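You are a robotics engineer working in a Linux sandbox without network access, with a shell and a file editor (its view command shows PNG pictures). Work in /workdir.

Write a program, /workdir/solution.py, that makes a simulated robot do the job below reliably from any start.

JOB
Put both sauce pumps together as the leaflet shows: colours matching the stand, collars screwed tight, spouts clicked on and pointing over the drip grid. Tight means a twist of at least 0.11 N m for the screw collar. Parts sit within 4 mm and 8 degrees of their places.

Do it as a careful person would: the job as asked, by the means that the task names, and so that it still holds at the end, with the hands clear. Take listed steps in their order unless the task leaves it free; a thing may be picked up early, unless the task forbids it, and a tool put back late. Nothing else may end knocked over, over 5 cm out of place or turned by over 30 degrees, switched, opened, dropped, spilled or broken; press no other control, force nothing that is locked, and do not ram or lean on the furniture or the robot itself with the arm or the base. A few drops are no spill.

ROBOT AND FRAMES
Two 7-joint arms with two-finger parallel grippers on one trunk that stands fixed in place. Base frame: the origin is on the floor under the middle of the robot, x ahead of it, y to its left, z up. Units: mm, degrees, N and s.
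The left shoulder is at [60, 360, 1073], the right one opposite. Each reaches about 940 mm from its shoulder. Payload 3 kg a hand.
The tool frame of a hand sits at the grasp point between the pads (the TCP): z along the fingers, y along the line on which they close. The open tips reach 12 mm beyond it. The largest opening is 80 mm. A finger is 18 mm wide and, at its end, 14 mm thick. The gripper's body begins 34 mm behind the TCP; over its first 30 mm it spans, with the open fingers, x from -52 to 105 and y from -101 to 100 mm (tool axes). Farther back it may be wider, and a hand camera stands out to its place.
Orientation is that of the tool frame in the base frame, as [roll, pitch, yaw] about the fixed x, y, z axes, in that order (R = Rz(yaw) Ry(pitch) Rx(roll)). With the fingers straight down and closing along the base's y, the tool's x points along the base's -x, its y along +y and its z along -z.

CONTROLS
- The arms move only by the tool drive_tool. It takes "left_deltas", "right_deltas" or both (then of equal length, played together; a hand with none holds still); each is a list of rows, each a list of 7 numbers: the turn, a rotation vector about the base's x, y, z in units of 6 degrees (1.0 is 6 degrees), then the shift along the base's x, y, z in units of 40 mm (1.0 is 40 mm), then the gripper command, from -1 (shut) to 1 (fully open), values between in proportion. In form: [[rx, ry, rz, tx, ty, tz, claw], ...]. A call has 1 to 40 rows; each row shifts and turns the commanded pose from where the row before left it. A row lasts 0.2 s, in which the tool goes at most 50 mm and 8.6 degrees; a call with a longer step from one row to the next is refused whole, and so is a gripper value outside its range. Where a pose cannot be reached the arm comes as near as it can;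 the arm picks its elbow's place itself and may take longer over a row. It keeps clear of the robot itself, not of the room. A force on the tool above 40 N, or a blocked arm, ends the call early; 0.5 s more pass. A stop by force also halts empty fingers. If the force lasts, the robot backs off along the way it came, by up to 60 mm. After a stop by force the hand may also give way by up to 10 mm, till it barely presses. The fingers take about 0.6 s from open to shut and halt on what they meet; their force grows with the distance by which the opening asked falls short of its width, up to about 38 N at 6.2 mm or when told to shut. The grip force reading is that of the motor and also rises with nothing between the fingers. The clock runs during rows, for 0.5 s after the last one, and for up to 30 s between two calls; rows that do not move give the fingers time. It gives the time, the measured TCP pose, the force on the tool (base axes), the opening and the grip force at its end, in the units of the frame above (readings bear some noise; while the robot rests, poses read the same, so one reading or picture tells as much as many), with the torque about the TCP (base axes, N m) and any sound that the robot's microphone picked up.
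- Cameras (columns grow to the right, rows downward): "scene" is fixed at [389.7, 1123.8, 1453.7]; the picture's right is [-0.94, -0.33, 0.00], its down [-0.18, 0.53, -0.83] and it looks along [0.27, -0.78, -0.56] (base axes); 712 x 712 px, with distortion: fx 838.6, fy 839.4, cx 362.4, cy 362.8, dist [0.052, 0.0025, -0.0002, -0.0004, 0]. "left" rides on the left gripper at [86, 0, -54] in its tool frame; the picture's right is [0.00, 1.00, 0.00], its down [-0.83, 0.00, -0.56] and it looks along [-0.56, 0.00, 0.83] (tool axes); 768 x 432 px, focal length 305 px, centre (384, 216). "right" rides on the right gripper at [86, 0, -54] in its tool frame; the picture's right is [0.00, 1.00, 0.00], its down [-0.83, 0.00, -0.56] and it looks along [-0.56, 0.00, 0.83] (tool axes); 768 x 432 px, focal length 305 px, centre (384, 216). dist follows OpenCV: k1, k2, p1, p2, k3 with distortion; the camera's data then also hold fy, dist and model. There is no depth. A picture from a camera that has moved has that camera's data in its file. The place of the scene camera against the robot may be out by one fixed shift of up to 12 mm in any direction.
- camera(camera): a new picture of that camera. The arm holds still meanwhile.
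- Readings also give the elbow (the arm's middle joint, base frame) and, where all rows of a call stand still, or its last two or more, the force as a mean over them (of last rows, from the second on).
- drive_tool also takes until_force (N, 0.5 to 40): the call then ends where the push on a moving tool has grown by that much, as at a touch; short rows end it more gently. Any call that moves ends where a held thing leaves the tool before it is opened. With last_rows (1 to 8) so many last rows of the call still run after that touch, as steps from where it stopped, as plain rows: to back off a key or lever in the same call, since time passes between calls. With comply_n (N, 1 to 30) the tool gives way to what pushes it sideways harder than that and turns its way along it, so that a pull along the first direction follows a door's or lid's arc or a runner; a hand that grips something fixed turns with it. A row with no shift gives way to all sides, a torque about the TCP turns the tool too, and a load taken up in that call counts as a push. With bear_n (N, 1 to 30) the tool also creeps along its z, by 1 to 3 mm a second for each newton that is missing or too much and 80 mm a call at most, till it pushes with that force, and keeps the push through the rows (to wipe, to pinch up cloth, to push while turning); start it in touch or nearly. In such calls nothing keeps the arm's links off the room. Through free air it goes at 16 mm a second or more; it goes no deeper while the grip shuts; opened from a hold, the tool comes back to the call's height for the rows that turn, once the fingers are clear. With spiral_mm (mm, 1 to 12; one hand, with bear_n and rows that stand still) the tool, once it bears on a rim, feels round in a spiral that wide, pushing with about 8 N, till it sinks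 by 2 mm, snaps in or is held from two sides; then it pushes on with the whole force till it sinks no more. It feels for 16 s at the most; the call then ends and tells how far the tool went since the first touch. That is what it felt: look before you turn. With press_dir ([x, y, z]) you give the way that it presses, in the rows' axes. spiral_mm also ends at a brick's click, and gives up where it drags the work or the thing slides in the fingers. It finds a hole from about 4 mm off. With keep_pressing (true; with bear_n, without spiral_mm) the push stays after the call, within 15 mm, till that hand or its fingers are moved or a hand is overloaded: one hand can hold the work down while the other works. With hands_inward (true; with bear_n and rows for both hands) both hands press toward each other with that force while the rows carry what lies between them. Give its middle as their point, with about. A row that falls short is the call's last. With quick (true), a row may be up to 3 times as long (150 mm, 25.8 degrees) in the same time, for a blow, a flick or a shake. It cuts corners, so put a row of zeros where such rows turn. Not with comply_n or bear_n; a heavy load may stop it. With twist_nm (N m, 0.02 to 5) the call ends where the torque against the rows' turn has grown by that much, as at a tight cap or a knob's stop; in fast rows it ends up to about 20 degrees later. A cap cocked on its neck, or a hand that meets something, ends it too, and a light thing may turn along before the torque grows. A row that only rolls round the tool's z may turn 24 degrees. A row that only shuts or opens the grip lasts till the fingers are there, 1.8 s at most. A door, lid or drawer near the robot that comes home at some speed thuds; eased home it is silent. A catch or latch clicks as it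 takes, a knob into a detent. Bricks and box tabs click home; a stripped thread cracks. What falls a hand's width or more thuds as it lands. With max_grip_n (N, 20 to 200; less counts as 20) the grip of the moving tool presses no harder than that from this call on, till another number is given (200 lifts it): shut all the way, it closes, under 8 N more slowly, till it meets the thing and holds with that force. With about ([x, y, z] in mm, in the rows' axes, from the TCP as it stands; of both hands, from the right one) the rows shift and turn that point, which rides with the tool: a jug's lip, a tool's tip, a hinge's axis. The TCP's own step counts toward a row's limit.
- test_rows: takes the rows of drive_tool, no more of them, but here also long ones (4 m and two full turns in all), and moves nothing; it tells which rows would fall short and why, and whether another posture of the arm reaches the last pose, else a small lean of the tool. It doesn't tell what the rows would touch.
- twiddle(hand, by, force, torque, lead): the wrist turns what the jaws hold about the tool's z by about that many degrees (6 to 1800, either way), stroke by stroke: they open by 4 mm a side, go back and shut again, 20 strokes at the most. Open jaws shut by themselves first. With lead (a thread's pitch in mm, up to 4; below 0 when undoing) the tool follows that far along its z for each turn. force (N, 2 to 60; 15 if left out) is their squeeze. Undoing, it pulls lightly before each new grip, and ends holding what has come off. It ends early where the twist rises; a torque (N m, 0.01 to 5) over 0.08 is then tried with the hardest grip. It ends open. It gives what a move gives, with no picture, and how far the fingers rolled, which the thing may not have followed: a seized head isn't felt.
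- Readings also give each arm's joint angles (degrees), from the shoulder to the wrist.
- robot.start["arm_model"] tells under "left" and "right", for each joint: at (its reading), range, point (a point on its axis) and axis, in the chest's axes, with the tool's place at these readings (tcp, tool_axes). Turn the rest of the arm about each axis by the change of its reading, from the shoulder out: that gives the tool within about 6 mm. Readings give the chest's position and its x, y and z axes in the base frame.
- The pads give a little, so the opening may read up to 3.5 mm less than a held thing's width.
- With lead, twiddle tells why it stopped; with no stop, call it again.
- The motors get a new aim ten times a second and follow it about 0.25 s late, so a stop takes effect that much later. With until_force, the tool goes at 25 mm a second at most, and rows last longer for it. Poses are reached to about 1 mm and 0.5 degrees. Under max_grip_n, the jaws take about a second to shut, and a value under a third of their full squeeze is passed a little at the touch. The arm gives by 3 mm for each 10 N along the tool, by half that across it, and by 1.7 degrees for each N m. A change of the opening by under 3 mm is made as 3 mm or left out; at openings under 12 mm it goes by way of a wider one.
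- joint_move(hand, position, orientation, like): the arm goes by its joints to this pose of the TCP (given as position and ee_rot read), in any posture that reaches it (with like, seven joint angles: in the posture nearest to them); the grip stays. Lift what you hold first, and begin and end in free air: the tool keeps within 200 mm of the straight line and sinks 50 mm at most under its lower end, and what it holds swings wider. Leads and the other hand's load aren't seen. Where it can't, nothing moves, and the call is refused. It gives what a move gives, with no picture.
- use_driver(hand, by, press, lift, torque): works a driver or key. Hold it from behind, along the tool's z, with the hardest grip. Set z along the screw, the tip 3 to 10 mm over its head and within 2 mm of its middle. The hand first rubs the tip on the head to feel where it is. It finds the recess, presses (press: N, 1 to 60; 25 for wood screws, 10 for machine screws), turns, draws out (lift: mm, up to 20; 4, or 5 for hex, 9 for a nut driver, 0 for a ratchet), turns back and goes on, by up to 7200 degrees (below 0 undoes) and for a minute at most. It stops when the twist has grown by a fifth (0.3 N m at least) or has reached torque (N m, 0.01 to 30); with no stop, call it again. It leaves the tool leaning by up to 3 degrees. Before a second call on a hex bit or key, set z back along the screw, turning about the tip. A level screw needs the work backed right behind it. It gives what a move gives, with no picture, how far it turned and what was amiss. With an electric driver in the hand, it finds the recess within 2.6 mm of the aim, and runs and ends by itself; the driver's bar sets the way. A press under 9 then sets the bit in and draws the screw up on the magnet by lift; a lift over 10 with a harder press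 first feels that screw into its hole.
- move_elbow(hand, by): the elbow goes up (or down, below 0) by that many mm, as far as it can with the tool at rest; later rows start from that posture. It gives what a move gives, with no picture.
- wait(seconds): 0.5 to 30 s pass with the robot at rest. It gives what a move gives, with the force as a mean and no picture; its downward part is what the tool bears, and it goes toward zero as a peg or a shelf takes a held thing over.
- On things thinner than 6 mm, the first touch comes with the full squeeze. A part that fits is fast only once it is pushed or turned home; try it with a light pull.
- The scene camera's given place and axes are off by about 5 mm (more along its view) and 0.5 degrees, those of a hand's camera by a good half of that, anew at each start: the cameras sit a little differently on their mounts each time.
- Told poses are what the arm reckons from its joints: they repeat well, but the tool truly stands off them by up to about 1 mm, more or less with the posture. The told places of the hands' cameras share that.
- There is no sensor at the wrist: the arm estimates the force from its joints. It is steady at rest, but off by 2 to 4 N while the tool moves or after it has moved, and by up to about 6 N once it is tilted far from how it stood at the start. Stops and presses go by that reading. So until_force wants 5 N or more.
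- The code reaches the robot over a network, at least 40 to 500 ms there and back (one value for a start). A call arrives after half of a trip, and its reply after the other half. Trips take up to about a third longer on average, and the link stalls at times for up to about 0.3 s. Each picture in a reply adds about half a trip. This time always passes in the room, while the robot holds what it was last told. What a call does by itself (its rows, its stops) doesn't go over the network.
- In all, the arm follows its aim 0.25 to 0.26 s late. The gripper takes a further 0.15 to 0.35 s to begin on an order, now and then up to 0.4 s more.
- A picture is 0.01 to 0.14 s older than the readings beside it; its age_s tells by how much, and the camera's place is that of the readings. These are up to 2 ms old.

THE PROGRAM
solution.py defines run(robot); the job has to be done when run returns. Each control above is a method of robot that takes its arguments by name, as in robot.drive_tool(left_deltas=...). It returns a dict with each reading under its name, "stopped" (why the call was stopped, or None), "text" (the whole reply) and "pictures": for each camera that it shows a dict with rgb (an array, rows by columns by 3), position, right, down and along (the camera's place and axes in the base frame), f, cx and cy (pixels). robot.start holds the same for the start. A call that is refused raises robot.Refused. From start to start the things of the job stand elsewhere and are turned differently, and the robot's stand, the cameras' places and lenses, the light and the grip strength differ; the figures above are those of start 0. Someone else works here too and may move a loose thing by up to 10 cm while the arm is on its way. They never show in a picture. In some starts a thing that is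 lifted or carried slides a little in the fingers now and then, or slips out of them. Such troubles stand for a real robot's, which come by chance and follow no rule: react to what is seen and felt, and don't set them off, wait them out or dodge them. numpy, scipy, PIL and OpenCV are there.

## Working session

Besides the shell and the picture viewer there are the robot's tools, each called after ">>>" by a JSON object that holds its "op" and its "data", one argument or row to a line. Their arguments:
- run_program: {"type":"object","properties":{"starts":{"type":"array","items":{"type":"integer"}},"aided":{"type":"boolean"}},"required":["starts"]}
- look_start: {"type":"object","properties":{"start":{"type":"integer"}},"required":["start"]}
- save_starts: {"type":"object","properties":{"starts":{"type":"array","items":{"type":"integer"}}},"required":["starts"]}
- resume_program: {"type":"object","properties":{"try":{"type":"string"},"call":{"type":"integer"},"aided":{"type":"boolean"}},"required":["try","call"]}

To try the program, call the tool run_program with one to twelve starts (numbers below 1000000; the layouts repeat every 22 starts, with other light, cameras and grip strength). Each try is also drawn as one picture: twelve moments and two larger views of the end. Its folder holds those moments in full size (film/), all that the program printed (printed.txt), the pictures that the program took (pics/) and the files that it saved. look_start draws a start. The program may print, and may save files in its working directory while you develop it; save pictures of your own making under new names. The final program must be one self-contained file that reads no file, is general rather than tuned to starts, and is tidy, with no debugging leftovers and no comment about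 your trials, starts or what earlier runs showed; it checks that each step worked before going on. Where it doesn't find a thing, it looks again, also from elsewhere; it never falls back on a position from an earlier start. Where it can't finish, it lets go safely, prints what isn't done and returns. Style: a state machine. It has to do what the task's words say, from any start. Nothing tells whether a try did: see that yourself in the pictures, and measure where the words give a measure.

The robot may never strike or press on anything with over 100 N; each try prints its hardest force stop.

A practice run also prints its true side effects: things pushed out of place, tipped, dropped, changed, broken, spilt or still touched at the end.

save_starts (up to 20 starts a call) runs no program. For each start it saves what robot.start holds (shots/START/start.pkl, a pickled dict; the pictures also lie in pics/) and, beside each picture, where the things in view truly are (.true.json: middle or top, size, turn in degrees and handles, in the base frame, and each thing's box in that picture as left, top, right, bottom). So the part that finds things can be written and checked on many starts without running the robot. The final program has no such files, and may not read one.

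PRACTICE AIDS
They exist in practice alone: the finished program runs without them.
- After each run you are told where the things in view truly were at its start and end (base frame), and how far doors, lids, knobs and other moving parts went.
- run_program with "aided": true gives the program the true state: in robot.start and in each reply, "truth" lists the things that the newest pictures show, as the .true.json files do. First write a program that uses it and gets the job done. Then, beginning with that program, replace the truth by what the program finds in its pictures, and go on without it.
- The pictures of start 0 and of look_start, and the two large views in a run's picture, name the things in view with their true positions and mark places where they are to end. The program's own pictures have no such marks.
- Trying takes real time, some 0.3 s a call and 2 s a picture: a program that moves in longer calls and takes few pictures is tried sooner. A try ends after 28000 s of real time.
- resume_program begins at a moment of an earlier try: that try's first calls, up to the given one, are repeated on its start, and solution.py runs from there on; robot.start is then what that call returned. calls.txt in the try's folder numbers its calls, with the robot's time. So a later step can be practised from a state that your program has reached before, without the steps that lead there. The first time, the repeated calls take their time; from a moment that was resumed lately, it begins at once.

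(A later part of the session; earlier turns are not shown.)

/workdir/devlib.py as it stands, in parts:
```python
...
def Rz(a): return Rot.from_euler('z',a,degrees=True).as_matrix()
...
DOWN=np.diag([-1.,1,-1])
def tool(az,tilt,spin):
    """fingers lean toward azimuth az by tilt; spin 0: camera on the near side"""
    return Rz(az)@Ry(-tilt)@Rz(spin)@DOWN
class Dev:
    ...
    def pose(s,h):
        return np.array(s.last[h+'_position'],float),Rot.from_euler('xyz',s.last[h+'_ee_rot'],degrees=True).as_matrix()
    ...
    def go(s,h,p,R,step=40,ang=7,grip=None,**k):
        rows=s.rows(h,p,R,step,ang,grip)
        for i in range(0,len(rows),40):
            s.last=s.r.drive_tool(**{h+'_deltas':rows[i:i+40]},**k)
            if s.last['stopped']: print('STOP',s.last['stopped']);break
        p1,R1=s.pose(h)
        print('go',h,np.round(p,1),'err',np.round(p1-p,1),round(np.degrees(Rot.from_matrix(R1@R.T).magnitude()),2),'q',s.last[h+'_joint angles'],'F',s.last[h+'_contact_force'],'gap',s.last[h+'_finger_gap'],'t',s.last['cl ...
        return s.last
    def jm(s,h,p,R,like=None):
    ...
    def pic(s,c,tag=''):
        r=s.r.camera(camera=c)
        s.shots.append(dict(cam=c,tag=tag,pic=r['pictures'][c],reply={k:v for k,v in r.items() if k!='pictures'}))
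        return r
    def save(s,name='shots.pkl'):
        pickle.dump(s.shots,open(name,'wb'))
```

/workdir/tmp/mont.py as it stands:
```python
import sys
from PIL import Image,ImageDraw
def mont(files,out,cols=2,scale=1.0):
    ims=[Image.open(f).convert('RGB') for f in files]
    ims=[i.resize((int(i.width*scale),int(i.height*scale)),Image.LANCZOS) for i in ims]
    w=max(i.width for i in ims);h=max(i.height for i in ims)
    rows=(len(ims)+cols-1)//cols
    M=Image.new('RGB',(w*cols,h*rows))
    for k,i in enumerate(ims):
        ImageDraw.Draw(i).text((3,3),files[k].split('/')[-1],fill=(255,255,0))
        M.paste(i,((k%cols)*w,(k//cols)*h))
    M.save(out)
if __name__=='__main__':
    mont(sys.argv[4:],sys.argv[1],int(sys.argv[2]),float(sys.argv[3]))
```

View /workdir/tmp/a.png

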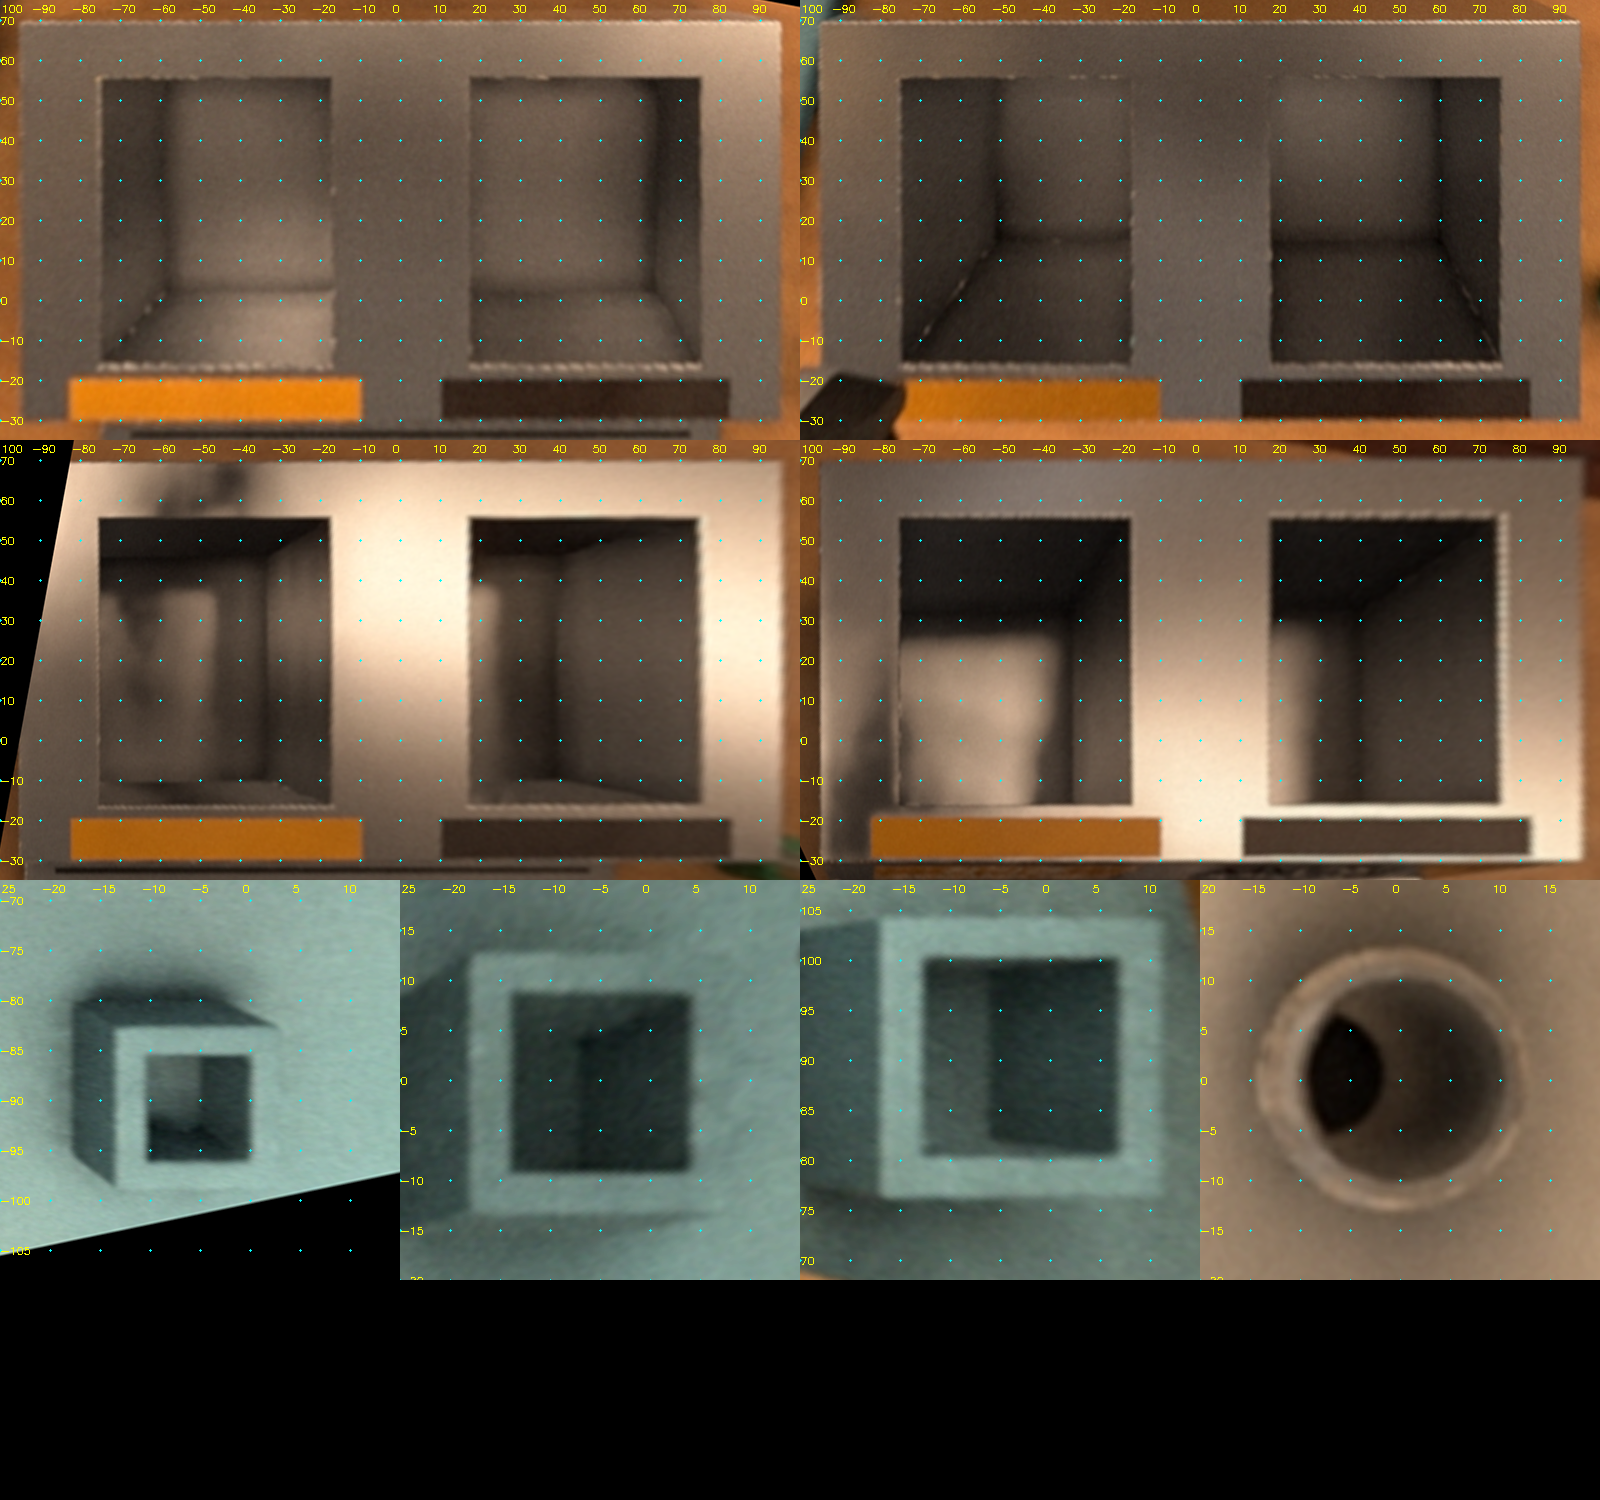

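```bash
cd /workdir
cat > tmp/e4.py <<'E'
def show(r,h='left'):
    print('  t',r['clock'],r[h+'_position'],r[h+'_ee_rot'],'F',r[h+'_contact_force'],'M',r[h+'_moment'],'gap',r[h+'_finger_gap'],r[h+'_finger_force'],r['stopped'])
    for l in r['text'].split('\n'):
        if not l.startswith(('left_','right_','chest','clock','left joints','right joints')): print('   >>',l)
def run(robot):
    d=Dev(robot); t0=time.time()
    d.jm('right',[620,-400,1000],DOWN,like=[0,20,0,100,0,60,0])
    d.jm('left',[680,500,1000],DOWN,like=[-12,20,0,100,0,60,-12])
    d.go('left',[665,510,800],DOWN,grip=-1)
    def dr(rows,**k):
        d.last=robot.drive_tool(left_deltas=rows,**k); show(d.last); return d.last
    for i in range(2): show(robot.wait(seconds=0.5))
    print('steps x .4')
    for i in range(5): dr([[0,0,0,.01,0,0,-1]])
    for i in range(5): dr([[0,0,0,-.01,0,0,-1]])
    print('steps y 2')
    for i in range(2): dr([[0,0,0,0,.05,0,-1]])
    for i in range(2): dr([[0,0,0,0,-.05,0,-1]])
    print('zero'); dr([[0,0,0,0,0,0,-1]]*3)
    print('touch')
    dr([[0,0,0,0,0,-.1,-1]]*12,until_force=5)
    show(robot.wait(seconds=0.5))
    dr([[0,0,0,0,0,.1,-1]]*1)
    dr([[0,0,0,0,0,-.02,-1]]*10,until_force=5)
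    for i in range(3): dr([[0,0,0,0,0,-.025,-1]]+[[0,0,0,0,0,0,-1]]*2)
    for i in range(5): dr([[0,0,0,0,0,.025,-1]]+[[0,0,0,0,0,0,-1]]*2)
    dr([[0,0,0,0,0,0,-1]]*5,bear_n=4)
    dr([[0,0,0,0,0,0,-1]]*5,bear_n=10)
    dr([[0,0,0,0,0,.25,-1]]*2)
    dr([[0,0,0,0,0,0,0]])
    dr([[0,0,0,0,0,-.05,0]]*12,until_force=5)
    d.go('left',[665,510,950],DOWN)
    r=robot.test_rows(left_deltas=[[0,0,0,10,0,0,0]]); print(r)
    r=robot.test_rows(left_deltas=[[0,0,0,1,0,0,0]]); print(r)
    d.jm('left',[700,200,1000],tool(0,0,-170),like=[12,20,0,100,0,60,-160])
    r=robot.move_elbow(hand='left',by=200); show(r); print(r['left_joint angles'])
    print(time.time()-t0)
E
cat devlib.py tmp/e4.py > solution.py
```

```text
(no output)
```

>>> {"op": "run_program", "data": {
  "starts": [0],
  "aided": true
}}

```text
start 0: the program ran to its end; ended at 62 s after 42 calls; force stops 0; side effects: none; picture: runs/006_start0/film.png
truly, at the start (base frame, mm): pump stand middle [677.0, 211.0, 765.0], turned 101.0 degrees; sesame oil jar middle [821.0, 635.0, 793.0], turned 16.0 degrees; pump barrel middle [946.0, 378.0, 793.0], turned -170.0 degrees; valve ball middle [736.0, 669.0, 755.0], turned -139.0 degrees; pump spring middle [613.0, 457.0, 765.0], turned -151.0 degrees; pump plunger middle [691.0, 356.0, 771.0], turned 12.0 degrees; soy sauce jar middle [805.0, -214.0, 793.0], turned 118.0 degrees; pump barrel middle [834.0, 16.0, 767.0], turned -149.0 degrees; valve ball middle [686.0, -29.0, 755.0], turned -99.0 degrees; pump spring middle [693.0, -74.0, 765.0], turned -87.0 degrees; pump plunger middle [715.0, -145.0, 779.0], turned -141.0 degrees; screw collar middle [669.0, 421.0, 757.0], turned 70.0 degrees; sesame oil spout middle [725.0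, 564.0, 759.0], turned -44.0 degrees; screw collar middle [690.0, 34.0, 757.0], turned -37.0 degrees; soy sauce spout middle [673.0, -241.0, 759.0], turned 4.0 degrees; pump rack middle [751.0, -85.0, 782.0], turned -95.0 degrees
truly, at the end (base frame, mm): pump stand middle [677.0, 211.0, 765.0], turned 101.0 degrees; sesame oil jar middle [821.0, 635.0, 793.0], turned 16.0 degrees; pump barrel middle [946.0, 378.0, 793.0], turned -170.0 degrees; valve ball middle [736.0, 669.0, 755.0], turned -139.0 degrees; pump spring middle [613.0, 457.0, 765.0], turned -152.0 degrees; pump plunger middle [691.0, 356.0, 771.0], turned 12.0 degrees; soy sauce jar middle [805.0, -214.0, 793.0], turned 118.0 degrees; pump barrel middle [834.0, 16.0, 767.0], turned -149.0 degrees; valve ball middle [686.0, -29.0, 755.0], turned -99.0 degrees; pump spring middle [693.0, -74.0, 765.0], turned -87.0 degrees; pump plunger middle [715.0, -145.0, 779.0], turned -141.0 degrees; screw collar middle [669.0, 421.0, 757.0], turned 70.0 degrees; sesame oil spout middle [725.0, 564.0, 759.0], turned -44.0 degrees; screw collar middle [690.0, 34.0, 757.0], turned -37.0 degrees; soy sauce spout middle [673.0, -241.0, 759.0], turned 4.0 degrees; pump rack middle [751.0, -85.0, 782.0], turned -95.0 degrees
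ame': 'sesame oil jar', 'centre': [821.0, 635.0, 793.0], 'size': [56.0, 70.0, 90.0], 'yaw': 16.0, 'tilt': 0, 'foot_top_z': [748.0, 838.0]}, {'name': 'pump barrel', 'centre': [946.0, 378.0, 793.0], 'size': [56.0, 70.0, 106.0], 'yaw': -170.0, 'tilt': 0, 'foot_top_z': [740.0, 846.0]}, {'name': 'valve ball', 'centre': [736.0, 669.0, 755.0], 'size': [14.0, 14.0, 14.0], 'yaw': -139.0, 'tilt': 0, 'foot_top_z': [748.0, 762.0]}, {'name': 'pump spring', 'centre': [613.0, 457.0, 765.0], 'size': [16.0, 16.0, 34.0], 'yaw': -152.0, 'tilt': 0, 'foot_top_z': [748.0, 782.0]}, {'name': 'pump plunger', 'centre': [691.0, 356.0, 771.0], 'size': [17.0, 17.0, 63.0], 'yaw': 12.0, 'tilt': 0, 'foot_top_z': [740.0, 803.0]}, {'name': 'soy sauce jar', 'centre': [805.0, -214.0, 793.0], 'size': [56.0, 70.0, 90.0], 'yaw': 118.0, 'tilt': 0, 'foot_top_z': [748.0, 838.0]}, {'name': 'pump barrel', 'centre': [834.0, 16.0, 767.0], 'size': [56.0, 70.0, 106.0], 'yaw': -149.0, 'tilt': 73, 'foot_top_z': [725.0, 810.0]}, {'name': 'valve ball', 'centre': [686.0, -29.0, 755.0], 'size': [14.0, 14.0, 14.0], 'yaw': -99.0, 'tilt': 0, 'foot_top_z': [748.0, 762.0]}, {'name': 'pump spring', 'centre': [693.0, -74.0, 765.0], 'size': [16.0, 16.0, 34.0], 'yaw': -87.0, 'tilt': 0, 'foot_top_z': [748.0, 782.0]}, {'name': 'pump plunger', 'centre': [715.0, -145.0, 779.0], 'size': [17.0, 17.0, 63.0], 'yaw': -141.0, 'tilt': 0, 'foot_top_z': [748.0, 811.0]}, {'name': 'screw collar', 'centre': [669.0, 421.0, 757.0], 'size': [37.0, 37.0, 19.0], 'yaw': 70.0, 'tilt': 0, 'foot_top_z': [748.0, 767.0]}, {'name': 'sesame oil spout', 'centre': [725.0, 564.0, 759.0], 'size': [28.0, 81.0, 22.0], 'yaw': -44.0, 'tilt': 0, 'foot_top_z': [748.0, 770.0]}, {'name': 'screw collar', 'centre': [690.0, 34.0, 757.0], 'size': [37.0, 37.0, 19.0], 'yaw': -37.0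, 'tilt': 0, 'foot_top_z': [748.0, 767.0]}, {'name': 'soy sauce spout', 'centre': [673.0, -241.0, 759.0], 'size': [28.0, 81.0, 22.0], 'yaw': 4.0, 'tilt': 0, 'foot_top_z': [748.0, 770.0]}, {'name': 'pump rack', 'centre': [764.0, 530.0, 782.0], 'size': [290.0, 330.0, 84.0], 'yaw': -91.0, 'tilt': 0, 'foot_top_z': [740.0, 824.0]}], 'pictures': {}}
jm left [ 700  200 1000] err [-0.6 -0.1 -0.3] 0.22 q [11.4, 22.9, 3.1, 97.9, -1.6, 59.1, -154.9] t 60.4 None
  t 61.5 [699.4, 200.2, 999.6] [180.0, -0.1, 10.1] F [-1.2, 0.8, 1.5] M [-0.1, -0.01, 0.07] gap 0.0 28.8 None
   >> left hand out of reach, approached as far as the arm can: row 1
[11.4, 22.9, 3.1, 97.9, -1.5, 59.1, -154.9]
83.58242273330688
```

```bash
cd /workdir; head -c 5500 $(ls -d runs/*|tail -1)/printed.txt
```

```text
jm right [ 620 -400 1000] err [0.1 1.8 0.5] 0.1 q [0.1, 6.8, -4.1, 121.0, 0.6, 52.2, -4.4] t 2.7 None
jm left [ 680  500 1000] err [ 0.4 -1.  -0.3] 0.3 q [-10.0, 18.9, -2.9, 103.9, 0.9, 57.3, -13.3] t 5.3 None
go left [665 510 800] err [-0.7  0.1  0.3] 0.58 q [-11.8, 36.0, -2.3, 110.3, 3.0, 33.5, -15.7] F [-0.3, 0.2, 2.9] gap 0.0 t 7.3
  t 8.6 [664.2, 510.3, 800.3] [-179.8, 0.3, -179.7] F [0.1, 0.6, 2.2] M [0.07, -0.09, -0.1] gap 0.0 27.9 None
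  t 9.9 [664.2, 510.3, 800.3] [-179.8, 0.3, -179.7] F [0.1, 0.6, 2.2] M [0.05, -0.07, -0.1] gap 0.0 28.2 None
steps x .4
  t 10.9 [665.1, 511.0, 800.2] [-179.8, 0.3, -179.7] F [-0.2, 0.5, 2.0] M [0.07, -0.18, -0.09] gap 0.0 27.9 None
  t 11.9 [665.2, 511.0, 800.2] [-179.8, 0.3, -179.7] F [-0.2, 0.4, 1.9] M [0.09, -0.17, -0.09] gap 0.0 28.3 None
  t 12.9 [665.2, 511.0, 800.2] [-179.8, 0.3, -179.7] F [-0.2, 0.4, 1.9] M [0.1, -0.18, -0.09] gap 0.0 28.8 None
  t 13.9 [666.0, 511.1, 800.2] [-179.8, 0.3, -179.7] F [-0.3, 0.6, 2.2] M [0.04, -0.17, -0.06] gap 0.0 28.1 None
  t 14.9 [666.0, 511.1, 800.3] [-179.8, 0.3, -179.7] F [-0.3, 0.6, 2.2] M [0.02, -0.17, -0.07] gap 0.0 27.9 None
  t 15.9 [666.0, 511.1, 800.3] [-179.8, 0.3, -179.7] F [-0.3, 0.6, 2.2] M [0.01, -0.18, -0.06] gap 0.0 27.5 None
  t 16.9 [666.0, 511.1, 800.3] [-179.8, 0.3, -179.7] F [-0.3, 0.7, 2.2] M [0.0, -0.17, -0.06] gap 0.0 28.4 None
  t 17.9 [665.3, 510.6, 800.3] [-179.8, 0.3, -179.7] F [0.0, 0.8, 1.8] M [0.0, -0.16, -0.05] gap 0.0 28.1 None
  t 18.9 [665.3, 510.6, 800.3] [-179.8, 0.3, -179.7] F [0.0, 0.9, 1.8] M [0.0, -0.17, -0.05] gap 0.0 28.2 None
  t 19.9 [664.1, 510.5, 800.5] [-179.8, 0.3, -179.7] F [0.0, 0.7, 1.8] M [0.02, -0.2, -0.08] gap 0.0 27.5 None
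steps y 2
  t 20.9 [664.5, 512.6, 800.2] [-179.7, 0.3, -179.7] F [0.0, 0.1, 1.5] M [0.06, -0.16, -0.08] gap 0.0 28.1 None
  t 21.9 [663.8, 514.3, 800.4] [-179.8, 0.3, -179.7] F [-0.3, -0.2, 1.7] M [0.09, -0.18, -0.09] gap 0.0 28.4 None
  t 22.9 [664.3, 513.2, 800.4] [-179.8, 0.3, -179.7] F [-0.3, 0.2, 1.7] M [0.04, -0.18, -0.06] gap 0.0 28.3 None
  t 23.9 [664.0, 511.0, 800.2] [-179.8, 0.3, -179.7] F [-1.1, 0.4, 1.3] M [0.01, -0.19, -0.07] gap 0.0 27.5 None
zero
  t 25.3 [664.0, 511.0, 800.2] [-179.8, 0.3, -179.7] F [-1.2, 0.5, 1.3] M [0.02, -0.17, -0.06] gap 0.0 27.9 None
touch
  t 28.5 [665.2, 510.6, 760.5] [-179.8, 0.3, -179.7] F [0.0, 0.1, 1.9] M [-0.14, -0.04, 0.03] gap 0.0 28.1 stopped in row 12 (left hand): the force on the tool changed by as much as was asked; the commanded pose now lies on the row's line, as far along as the tool got
   >> stopped in row 12 (left hand): the force on the tool changed by as much as was asked; the commanded pose now lies on the row's line, as far along as the tool got
  t 29.8 [664.2, 510.4, 760.3] [-179.8, 0.3, -179.7] F [-0.1, 0.1, 1.8] M [-0.17, -0.03, 0.12] gap 0.0 27.9 None
  t 30.8 [664.2, 510.4, 763.9] [-179.8, 0.3, -179.7] F [0.2, 0.2, 1.4] M [-0.17, -0.02, 0.15] gap 0.0 28.3 None
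  t 33.4 [664.1, 510.3, 760.5] [-179.8, 0.3, -179.7] F [0.4, -0.2, 2.4] M [-0.09, 0.04, 0.13] gap 0.0 28.1 stopped in row 9 (left hand): the force on the tool changed by as much as was asked; the commanded pose now lies on the row's line, as far along as the tool got
   >> stopped in row 9 (left hand): the force on the tool changed by as much as was asked; the commanded pose now lies on the row's line, as far along as the tool got
  t 34.8 [664.1, 510.3, 760.4] [-179.8, 0.3, -179.7] F [0.0, -0.1, 4.7] M [-0.07, 0.07, 0.13] gap 0.0 28.4 None
  t 36.1 [664.1, 510.3, 760.4] [-179.8, 0.3, -179.7] F [-1.0, -0.4, 6.9] M [-0.07, 0.09, 0.14] gap 0.0 28.4 None
  t 37.5 [664.1, 510.3, 760.4] [-179.9, 0.2, -179.7] F [-1.9, -0.7, 8.9] M [-0.05, 0.13, 0.13] gap 0.0 28.4 None
  t 38.9 [664.1, 510.3, 760.4] [-179.8, 0.2, -179.7] F [-1.0, -0.4, 6.9] M [-0.06, 0.11, 0.1] gap 0.0 28.2 None
  t 40.3 [664.1, 510.3, 760.4] [-179.8, 0.3, -179.7] F [0.0, -0.2, 4.9] M [-0.06, 0.06, 0.13] gap 0.0 28.3 None
  t 41.7 [664.1, 510.3, 760.5] [-179.8, 0.3, -179.7] F [0.5, 0.0, 2.4] M [-0.09, 0.04, 0.11] gap 0.0 27.9 None
  t 43.2 [664.9, 510.4, 761.4] [-179.8, 0.3, -179.7] F [0.1, -0.2, 1.8] M [-0.08, 0.01, 0.1] gap 0.0 28.4 None
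  t 44.6 [664.8, 511.3, 762.5] [-179.8, 0.3, -179.7] F [-0.2, -0.2, 1.3] M [-0.07, -0.13, 0.06] gap 0.0 27.7 None
  t 46.4 [664.6, 511.3, 760.3] [-179.8, 0.3, -179.7] F [-0.7, -0.5, 4.7] M [0.02, -0.01, 0.05] gap 0.0 27.6 None
  t 48.2 [664.6, 511.3, 760.3] [-179.9, 0.2, -179.7] F [-2.5, -0.9, 8.9] M [0.03, 0.06, 0.05] gap 0.0 28.5 None
  t 49.4 [664.0, 511.1, 776.5] [-179.8, 0.3, -179.7] F [0.4, 0.1, 0.9] M [-0.03, 0.13, 0.11] gap 0.0 28.3 None
  t 50.8 [664.2, 511.0, 776.6] [-179.8, 0.3, -179.7] F [0.4, 0.0, 1.2] M [-0.05, 0.14, 0.11] gap 39.9 0.0 None
  t 53.7 [664.6, 510.9, 760.5] [-179.8, 0.3, -179.7] F [-0.1, -0.3, 2.1] M [0.02, 0.03, -0.01] gap 39.9 0.0 stopped in row 10 (left hand): the force on the tool changed by as much as was asked; the commanded pose now lies on the row's line, as far along as the tool got
   >> stopped in row 10 (left hand): the force on the tool changed by as much as was asked; the commanded pose now lies on the row's line, as far along as the tool got
go left [665 510 950] err [-0.5 -0.3 -0.7] 0.14 q [-11.0, 20.5, -3.1, 109.5, 1.5, 50.2, -14.9] F [0.2, -0.8, -0.3] gap 0.0 t 55.5
{'stopped': None, 'text': 'left hand would fall short: row 1 (row 1: the arm is stretched; short by 217.0 mm and 0.0 degrees; no clear posture reaches the last pose from here)', 'left hand would fall short': 'row 
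```

```bash
cd /workdir
cat >> devlib.py <<'E'
def show(r,h='left'):
    print('  t',r['clock'],r[h+'_position'],r[h+'_ee_rot'],'F',r[h+'_contact_force'],'M',r[h+'_moment'],'gap',r[h+'_finger_gap'],r[h+'_finger_force'])
    for l in r['text'].split('\n'):
        if not l.startswith(('left_','right_','chest','clock','left joints','right joints')): print('   >>',l[:230])
def truth(r,*names):
    for t in r.get('truth',[]):
        if any(n in t['name'] for n in names): print('   T',t['name'],t['centre'],t['yaw'],t['tilt'],{k:v for k,v in t.items() if k not in ('name','centre','yaw','tilt','size','foot_top_z','box')})
class D2(Dev):
    def dr(s,rows,h='left',**k):
        s.last=s.r.drive_tool(**{h+'_deltas':rows},**k); show(s.last,h); return s.last
    def g(s,mm,h='left',**k):
        s.grip[h]=mm/40-1; return s.dr([[0,0,0,0,0,0,s.grip[h]]],h,**k)
    def down(s,dz,f=6,step=4,h='left',**k):
        n=int(np.ceil(abs(dz)/step)); return s.dr([[0,0,0,0,0,-dz/n/40,s.grip[h]]]*n,h,until_force=f,**k)
    def up(s,dz,h='left',step=20):
        n=int(np.ceil(abs(dz)/step)); return s.dr([[0,0,0,0,0,dz/n/40,s.grip[h]]]*n,h)
    def fine(s,p,R,h='left'):
        s.go(h,p,R)
        for i in range(2):
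            if np.linalg.norm(s.pose(h)[0]-p)>0.5: s.go(h,p,R)
E
cat > tmp/e5.py <<'E'
PO=np.array([664.6,162.1,0])
def run(robot):
    d=D2(robot); t0=time.time(); Z=np.array([0,0,1.])
    d.jm('right',[620,-400,1000],DOWN,like=[0,20,0,100,0,60,0])
    R=tool(16.2,20,0); p=np.array([821.2,635.3,826.])
    d.jm('left',p+[-20,0,110],R,like=[-20,50,0,60,0,50,0])
    d.go('left',p+35*Z,R); truth(d.pic('left'),'jar'); d.down(35,step=5)
    d.g(0,max_grip_n=25); d.up(120); truth(d.pic('left'),'jar')
    R2=Rz(-95.7)@R
    d.go('left',[700,400,980],R2); d.go('left',PO+950*Z,R2); d.fine(PO+(790+78+8)*Z,R2); truth(d.pic('left'),'jar','stand')
    d.down(60); truth(d.pic('left'),'jar','stand')
    d.dr([[0,0,0,0,0,0,-1]]*3,bear_n=10,spiral_mm=3,press_dir=[0,0,-1]); truth(d.pic('left'),'jar','stand')
    d.g(80); d.up(100); truth(d.pic('left'),'jar','stand')
    # barrel by its neck
    R=tool(10.2,35,-180); p=np.array([945.8,378.2,823.])
    d.jm('left',p+[-60,0,140],R,like=[0,50,0,60,0,30,-180])
    d.go('left',p+35*Z,R); truth(d.pic('left'),'barrel'); d.down(35,step=5); d.pic('left')
    d.g(0,max_grip_n=200); d.up(60); truth(d.pic('left'),'barrel')
    d.go('left',p+[-60,0,160],R)
    R2=Rz(90.3)@R
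    d.go('left',PO+980*Z,R2); truth(d.pic('left'),'barrel')
    d.fine(PO+(845+83+8)*Z,R2); truth(d.pic('left'),'barrel','jar'); d.pic('scene')
    d.down(100,step=5); truth(d.pic('left'),'barrel','jar')
    d.save()
    print(time.time()-t0)
E
cat devlib.py tmp/e5.py > solution.py
```

```text
(no output)
```

>>> {"op": "run_program", "data": {
  "starts": [0],
  "aided": true
}}

```text
start 0: the program ran to its end; ended at 78 s after 39 calls; force stops 0; side effects: pump jar oil is still touched; pump lid oil is still touched; picture: runs/007_start0/film.png
truly, at the start (base frame, mm): pump stand middle [677.0, 211.0, 765.0], turned 101.0 degrees; sesame oil jar middle [821.0, 635.0, 793.0], turned 16.0 degrees; pump barrel middle [946.0, 378.0, 793.0], turned -170.0 degrees; valve ball middle [736.0, 669.0, 755.0], turned -139.0 degrees; pump spring middle [613.0, 457.0, 765.0], turned -151.0 degrees; pump plunger middle [691.0, 356.0, 771.0], turned 12.0 degrees; soy sauce jar middle [805.0, -214.0, 793.0], turned 118.0 degrees; pump barrel middle [834.0, 16.0, 767.0], turned -149.0 degrees; valve ball middle [686.0, -29.0, 755.0], turned -99.0 degrees; pump spring middle [693.0, -74.0, 765.0], turned -87.0 degrees; pump plunger middle [715.0, -145.0, 779.0], turned -141.0 degrees; screw collar middle [669.0, 421.0, 757.0], turned 70.0 degrees; sesame oil spout middle [725.0, 564.0, 759.0], turned -44.0 degrees; screw collar middle [690.0, 34.0, 757.0], turned -37.0 degrees; soy sauce spout middle [673.0, -241.0, 759.0], turned 4.0 degrees; pump rack middle [751.0, -85.0, 782.0], turned -95.0 degrees
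truly, at the end (base frame, mm): pump stand middle [676.0, 211.0, 765.0], turned 100.0 degrees; sesame oil jar middle [666.0, 162.0, 793.0], turned -80.0 degrees; pump barrel middle [665.0, 162.0, 823.0], turned -80.0 degrees; valve ball middle [736.0, 669.0, 755.0], turned -139.0 degrees; pump spring middle [613.0, 457.0, 765.0], turned -151.0 degrees; pump plunger middle [691.0, 356.0, 771.0], turned 12.0 degrees; soy sauce jar middle [805.0, -214.0, 793.0], turned 118.0 degrees; pump barrel middle [834.0, 16.0, 767.0], turned -149.0 degrees; valve ball middle [686.0, -29.0, 755.0], turned -99.0 degrees; pump spring middle [693.0, -74.0, 765.0], turned -87.0 degrees; pump plunger middle [715.0, -145.0, 779.0], turned -141.0 degrees; screw collar middle [669.0, 421.0, 757.0], turned 70.0 degrees; sesame oil spout middle [725.0, 564.0, 759.0], turned -44.0 degrees; screw collar middle [690.0, 34.0, 757.0], turned -37.0 degrees; soy sauce spout middle [673.0, -241.0, 759.0], turned 4.0 degrees; pump rack middle [751.0, -85.0, 782.0], turned -95.0 degrees
.7] [179.5, 19.9, 101.0] F [-1.1, 0.1, 0.4] M [0.12, 0.02, -0.06] gap 79.8 0.1
   T pump stand [676.0, 211.0, 765.0] 100.0 0 {}
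   T sesame oil jar [666.0, 161.0, 793.0] -79.0 0 {}
   T soy sauce jar [805.0, -214.0, 793.0] 118.0 0 {}
jm left [885.8 378.2 963. ] err [0.2 0.2 0. ] 0.26 q [-1.1, 43.8, -0.4, 82.0, -14.2, 20.3, -159.4] t 52.9 None
go left [945.8 378.2 858. ] err [-0.5  0.1  0. ] 0.34 q [-1.7, 69.3, 1.1, 51.8, -13.7, 24.7, -160.5] F [-0.2, 0.4, 2.7] gap 79.8 t 54.6
   T pump barrel [946.0, 378.0, 793.0] -170.0 0 {}
   T pump barrel [834.0, 16.0, 767.0] -149.0 73 {}
  t 57.2 [945.2, 378.4, 823.5] [179.6, -35.2, 10.5] F [0.0, 0.9, 2.0] M [0.02, 0.06, -0.22] gap 79.8 0.0
  t 59.6 [945.1, 378.4, 823.3] [179.6, -35.1, 10.5] F [0.0, 0.9, 2.0] M [0.01, 0.06, -0.22] gap 69.9 38.9
  t 61.0 [945.0, 378.8, 882.0] [179.7, -35.0, 10.5] F [-1.9, -0.5, 1.8] M [0.07, -0.11, 0.01] gap 69.9 37.9
   T pump barrel [946.0, 378.0, 852.0] -170.0 0 {}
   T pump barrel [834.0, 16.0, 767.0] -149.0 73 {}
go left [885.8 378.2 983. ] err [ 0.5 -0.5  1.3] 0.3 q [-1.4, 42.0, 0.1, 82.1, -14.2, 21.6, -159.5] F [-0.4, 0.1, 2.3] gap 69.9 t 63.6
go left [664.6 162.1 980. ] err [-0.4 -0.6  0.1] 0.42 q [48.8, 36.5, -29.2, 85.4, -12.3, 81.7, -54.3] F [2.5, -0.4, -1.5] gap 69.9 t 67.2
   T pump barrel [664.0, 161.0, 949.0] -80.0 1 {}
   T pump barrel [834.0, 16.0, 767.0] -149.0 73 {}
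go left [664.6 162.1 936. ] err [-0.5  0.9 -0.4] 0.38 q [49.4, 39.7, -30.0, 87.7, -10.7, 76.7, -52.8] F [1.4, -1.5, 0.2] gap 69.9 t 68.8
go left [664.6 162.1 936. ] err [ 0.3 -0.4  0.3] 0.47 q [49.0, 39.9, -29.7, 87.1, -10.2, 77.3, -53.2] F [1.3, -1.4, 0.0] gap 69.9 t 69.9
go left [664.6 162.1 936. ] err [ 0.6 -0.7  0.6] 0.42 q [49.3, 39.6, -29.9, 87.6, -10.7, 76.6, -53.1] F [1.8, -0.9, -0.4] gap 69.9 t 71.6
   T sesame oil jar [666.0, 161.0, 793.0] -79.0 0 {}
   T pump barrel [665.0, 161.0, 906.0] -80.0 0 {}
   T soy sauce jar [805.0, -214.0, 793.0] 118.0 0 {}
   T pump barrel [834.0, 16.0, 767.0] -149.0 73 {}
  t 77.1 [664.9, 161.9, 853.1] [179.6, -34.8, 100.5] F [1.7, -1.2, 1.2] M [-0.01, -0.07, 0.24] gap 69.9 38.2
   >> stopped in row 19 (left hand): the force on the tool changed by as much as was asked; the commanded pose now lies on the row's line, as far along as the tool got
   T sesame oil jar [666.0, 162.0, 793.0] -80.0 0 {}
   T pump barrel [665.0, 162.0, 823.0] -80.0 0 {}
   T soy sauce jar [805.0, -214.0, 793.0] 118.0 0 {}
   T pump barrel [834.0, 16.0, 767.0] -149.0 73 {}
100.17313027381897
```

```bash
cd /workdir; R=$(ls -d runs/*|tail -1); head -c 5000 $R/printed.txt; python3 tmp/mont.py tmp/a.png 2 1 $(ls $R/pics/*left.png | tail -10)
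```

```text
jm right [ 620 -400 1000] err [ 0.4 -0.7  0.5] 0.2 q [-0.2, 6.9, -4.1, 120.9, 0.8, 52.3, -4.8] t 1.9 None
jm left [801.2 635.3 936. ] err [-0.4  0.8 -0.2] 0.28 q [-9.1, 43.7, -14.7, 81.4, 17.7, 37.0, -14.2] t 5.6 None
go left [821.2 635.3 861. ] err [ 0.9 -0.8  0.1] 0.3 q [-10.8, 54.2, -12.4, 73.9, 18.8, 33.7, -14.0] F [-0.8, 0.0, 1.4] gap 80.0 t 7.6
   T sesame oil jar [821.0, 635.0, 793.0] 16.0 0 {}
   T soy sauce jar [805.0, -214.0, 793.0] 118.0 0 {}
  t 10.2 [821.9, 634.4, 826.2] [-179.7, 20.0, -163.6] F [-2.1, -0.6, 0.9] M [0.12, -0.36, -0.23] gap 80.0 0.1
  t 12.0 [821.7, 634.7, 826.2] [-179.7, 20.0, -163.6] F [-2.3, -0.4, 0.9] M [0.13, -0.37, -0.26] gap 69.9 22.9
  t 14.0 [821.5, 634.2, 946.1] [-179.7, 19.9, -163.6] F [-1.4, 0.2, 0.6] M [-0.07, -0.22, 0.06] gap 69.9 22.8
   T sesame oil jar [821.0, 634.0, 913.0] 16.0 1 {}
   T soy sauce jar [805.0, -214.0, 793.0] 118.0 0 {}
go left [700 400 980] err [-0.5  0.7 -0.5] 0.46 q [-22.2, 21.7, 15.6, 105.3, 18.0, 54.0, -98.3] F [-1.0, 0.2, -1.1] gap 69.9 t 18.2
go left [664.6 162.1 950. ] err [0.1 0.4 0.1] 0.15 q [-5.8, 21.1, 22.1, 113.8, 16.6, 39.0, -77.4] F [-2.3, 0.6, 0.3] gap 69.9 t 20.5
go left [664.6 162.1 876. ] err [-0.6 -1.2  0.2] 0.36 q [-3.0, 28.7, 19.7, 114.6, 17.7, 30.8, -80.1] F [-2.0, 0.2, 0.6] gap 69.9 t 21.7
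go left [664.6 162.1 876. ] err [ 0.5  0.8 -0.5] 0.28 q [-2.9, 28.9, 19.4, 114.2, 17.1, 31.5, -80.0] F [-1.7, 0.4, 0.1] gap 69.9 t 22.6
go left [664.6 162.1 876. ] err [-0.1 -0.9  0.1] 0.28 q [-2.8, 28.7, 19.4, 114.3, 17.2, 31.4, -79.9] F [-1.5, 0.4, -0.1] gap 69.9 t 23.6
   T pump stand [677.0, 211.0, 765.0] 101.0 0 {}
   T sesame oil jar [665.0, 161.0, 843.0] -80.0 1 {}
   T soy sauce jar [805.0, -214.0, 793.0] 118.0 0 {}
  t 27.8 [664.6, 161.3, 826.3] [-179.8, 19.8, 100.5] F [-1.9, 0.8, 2.5] M [0.02, -0.14, 0.02] gap 69.9 23.0
   >> stopped in row 15 (left hand): the force on the tool changed by as much as was asked; the commanded pose now lies on the row's line, as far along as the tool got
   T pump stand [677.0, 211.0, 765.0] 101.0 0 {}
   T sesame oil jar [665.0, 161.0, 793.0] -80.0 1 {}
   T soy sauce jar [805.0, -214.0, 793.0] 118.0 0 {}
  t 45.7 [665.6, 161.2, 825.4] [179.4, 20.1, 101.0] F [-1.5, -0.5, 5.9] M [-0.1, -0.07, 0.06] gap 69.7 22.5
   >> the left tool went since the first touch: [0.4, -0.3, -0.6]
   T pump stand [676.0, 211.0, 765.0] 100.0 0 {}
   T sesame oil jar [666.0, 161.0, 793.0] -79.0 0 {}
   T soy sauce jar [805.0, -214.0, 793.0] 118.0 0 {}
  t 47.7 [665.6, 161.2, 825.5] [179.4, 19.9, 100.9] F [-2.7, 0.2, 0.9] M [0.15, -0.16, 0.0] gap 79.8 0.0
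  t 49.5 [663.8, 161.6, 921.7] [179.5, 19.9, 101.0] F [-1.1, 0.1, 0.4] M [0.12, 0.02, -0.06] gap 79.8 0.1
   T pump stand [676.0, 211.0, 765.0] 100.0 0 {}
   T sesame oil jar [666.0, 161.0, 793.0] -79.0 0 {}
   T soy sauce jar [805.0, -214.0, 793.0] 118.0 0 {}
jm left [885.8 378.2 963. ] err [0.2 0.2 0. ] 0.26 q [-1.1, 43.8, -0.4, 82.0, -14.2, 20.3, -159.4] t 52.9 None
go left [945.8 378.2 858. ] err [-0.5  0.1  0. ] 0.34 q [-1.7, 69.3, 1.1, 51.8, -13.7, 24.7, -160.5] F [-0.2, 0.4, 2.7] gap 79.8 t 54.6
   T pump barrel [946.0, 378.0, 793.0] -170.0 0 {}
   T pump barrel [834.0, 16.0, 767.0] -149.0 73 {}
  t 57.2 [945.2, 378.4, 823.5] [179.6, -35.2, 10.5] F [0.0, 0.9, 2.0] M [0.02, 0.06, -0.22] gap 79.8 0.0
  t 59.6 [945.1, 378.4, 823.3] [179.6, -35.1, 10.5] F [0.0, 0.9, 2.0] M [0.01, 0.06, -0.22] gap 69.9 38.9
  t 61.0 [945.0, 378.8, 882.0] [179.7, -35.0, 10.5] F [-1.9, -0.5, 1.8] M [0.07, -0.11, 0.01] gap 69.9 37.9
   T pump barrel [946.0, 378.0, 852.0] -170.0 0 {}
   T pump barrel [834.0, 16.0, 767.0] -149.0 73 {}
go left [885.8 378.2 983. ] err [ 0.5 -0.5  1.3] 0.3 q [-1.4, 42.0, 0.1, 82.1, -14.2, 21.6, -159.5] F [-0.4, 0.1, 2.3] gap 69.9 t 63.6
go left [664.6 162.1 980. ] err [-0.4 -0.6  0.1] 0.42 q [48.8, 36.5, -29.2, 85.4, -12.3, 81.7, -54.3] F [2.5, -0.4, -1.5] gap 69.9 t 67.2
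   T pump barrel [664.0, 161.0, 949.0] -80.0 1 {}
   T pump barrel [834.0, 16.0, 767.0] -149.0 73 {}
go left [664.6 162.1 936. ] err [-0.5  0.9 -0.4] 0.38 q [49.4, 39.7, -30.0, 87.7, -10.7, 76.7, -52.8] F [1.4, -1.5, 0.2] gap 69.9 t 68.8
go left [664.6 162.1 936. ] err [ 0.3 -0.4  0.3] 0.47 q [49.0, 39.9, -29.7, 87.1, -10.2, 77.3, -53.2] F [1.3, -1.4, 0.0] gap 69.9 t 69.9
go left [664.6 162.1 936. ] err [ 0.6 -0.7  0.6] 0.42 q [49.3, 39.6, -29.9, 87.6, -10.7, 76.6, -53.1] F [1.8, -0.9, -0.4] gap 69.9 t 71.6
   T sesame oil jar [666.0, 161.0, 793.0] -79.0 0 {}
   T pump barrel [665.0, 161.0, 906.0] -80.0 0 {}
   T soy sauce jar [805.0, -214.0, 793.0] 118.0 0 {}
   T pump barrel [834.0, 16.0, 767.0] -149.0 73 {}
  t 77.1 [664.9, 161.9, 853.1] [179.6, -34.8, 100.5] F [1.7, -1.2, 1.2] M [-0.01, -0.07, 0.24] gap 69.9 38.2
   >> stopped in row 19 (left hand): the force on the tool changed by as much as was asked; the commanded pose now lies on the row's line, as far along as the tool got
   T sesame oil jar [666.0, 162.0, 793.0] -80.0 0 {}
   T pump barrel [665.0, 162.0, 823.0] -80.0 0 {}
   T soy
```

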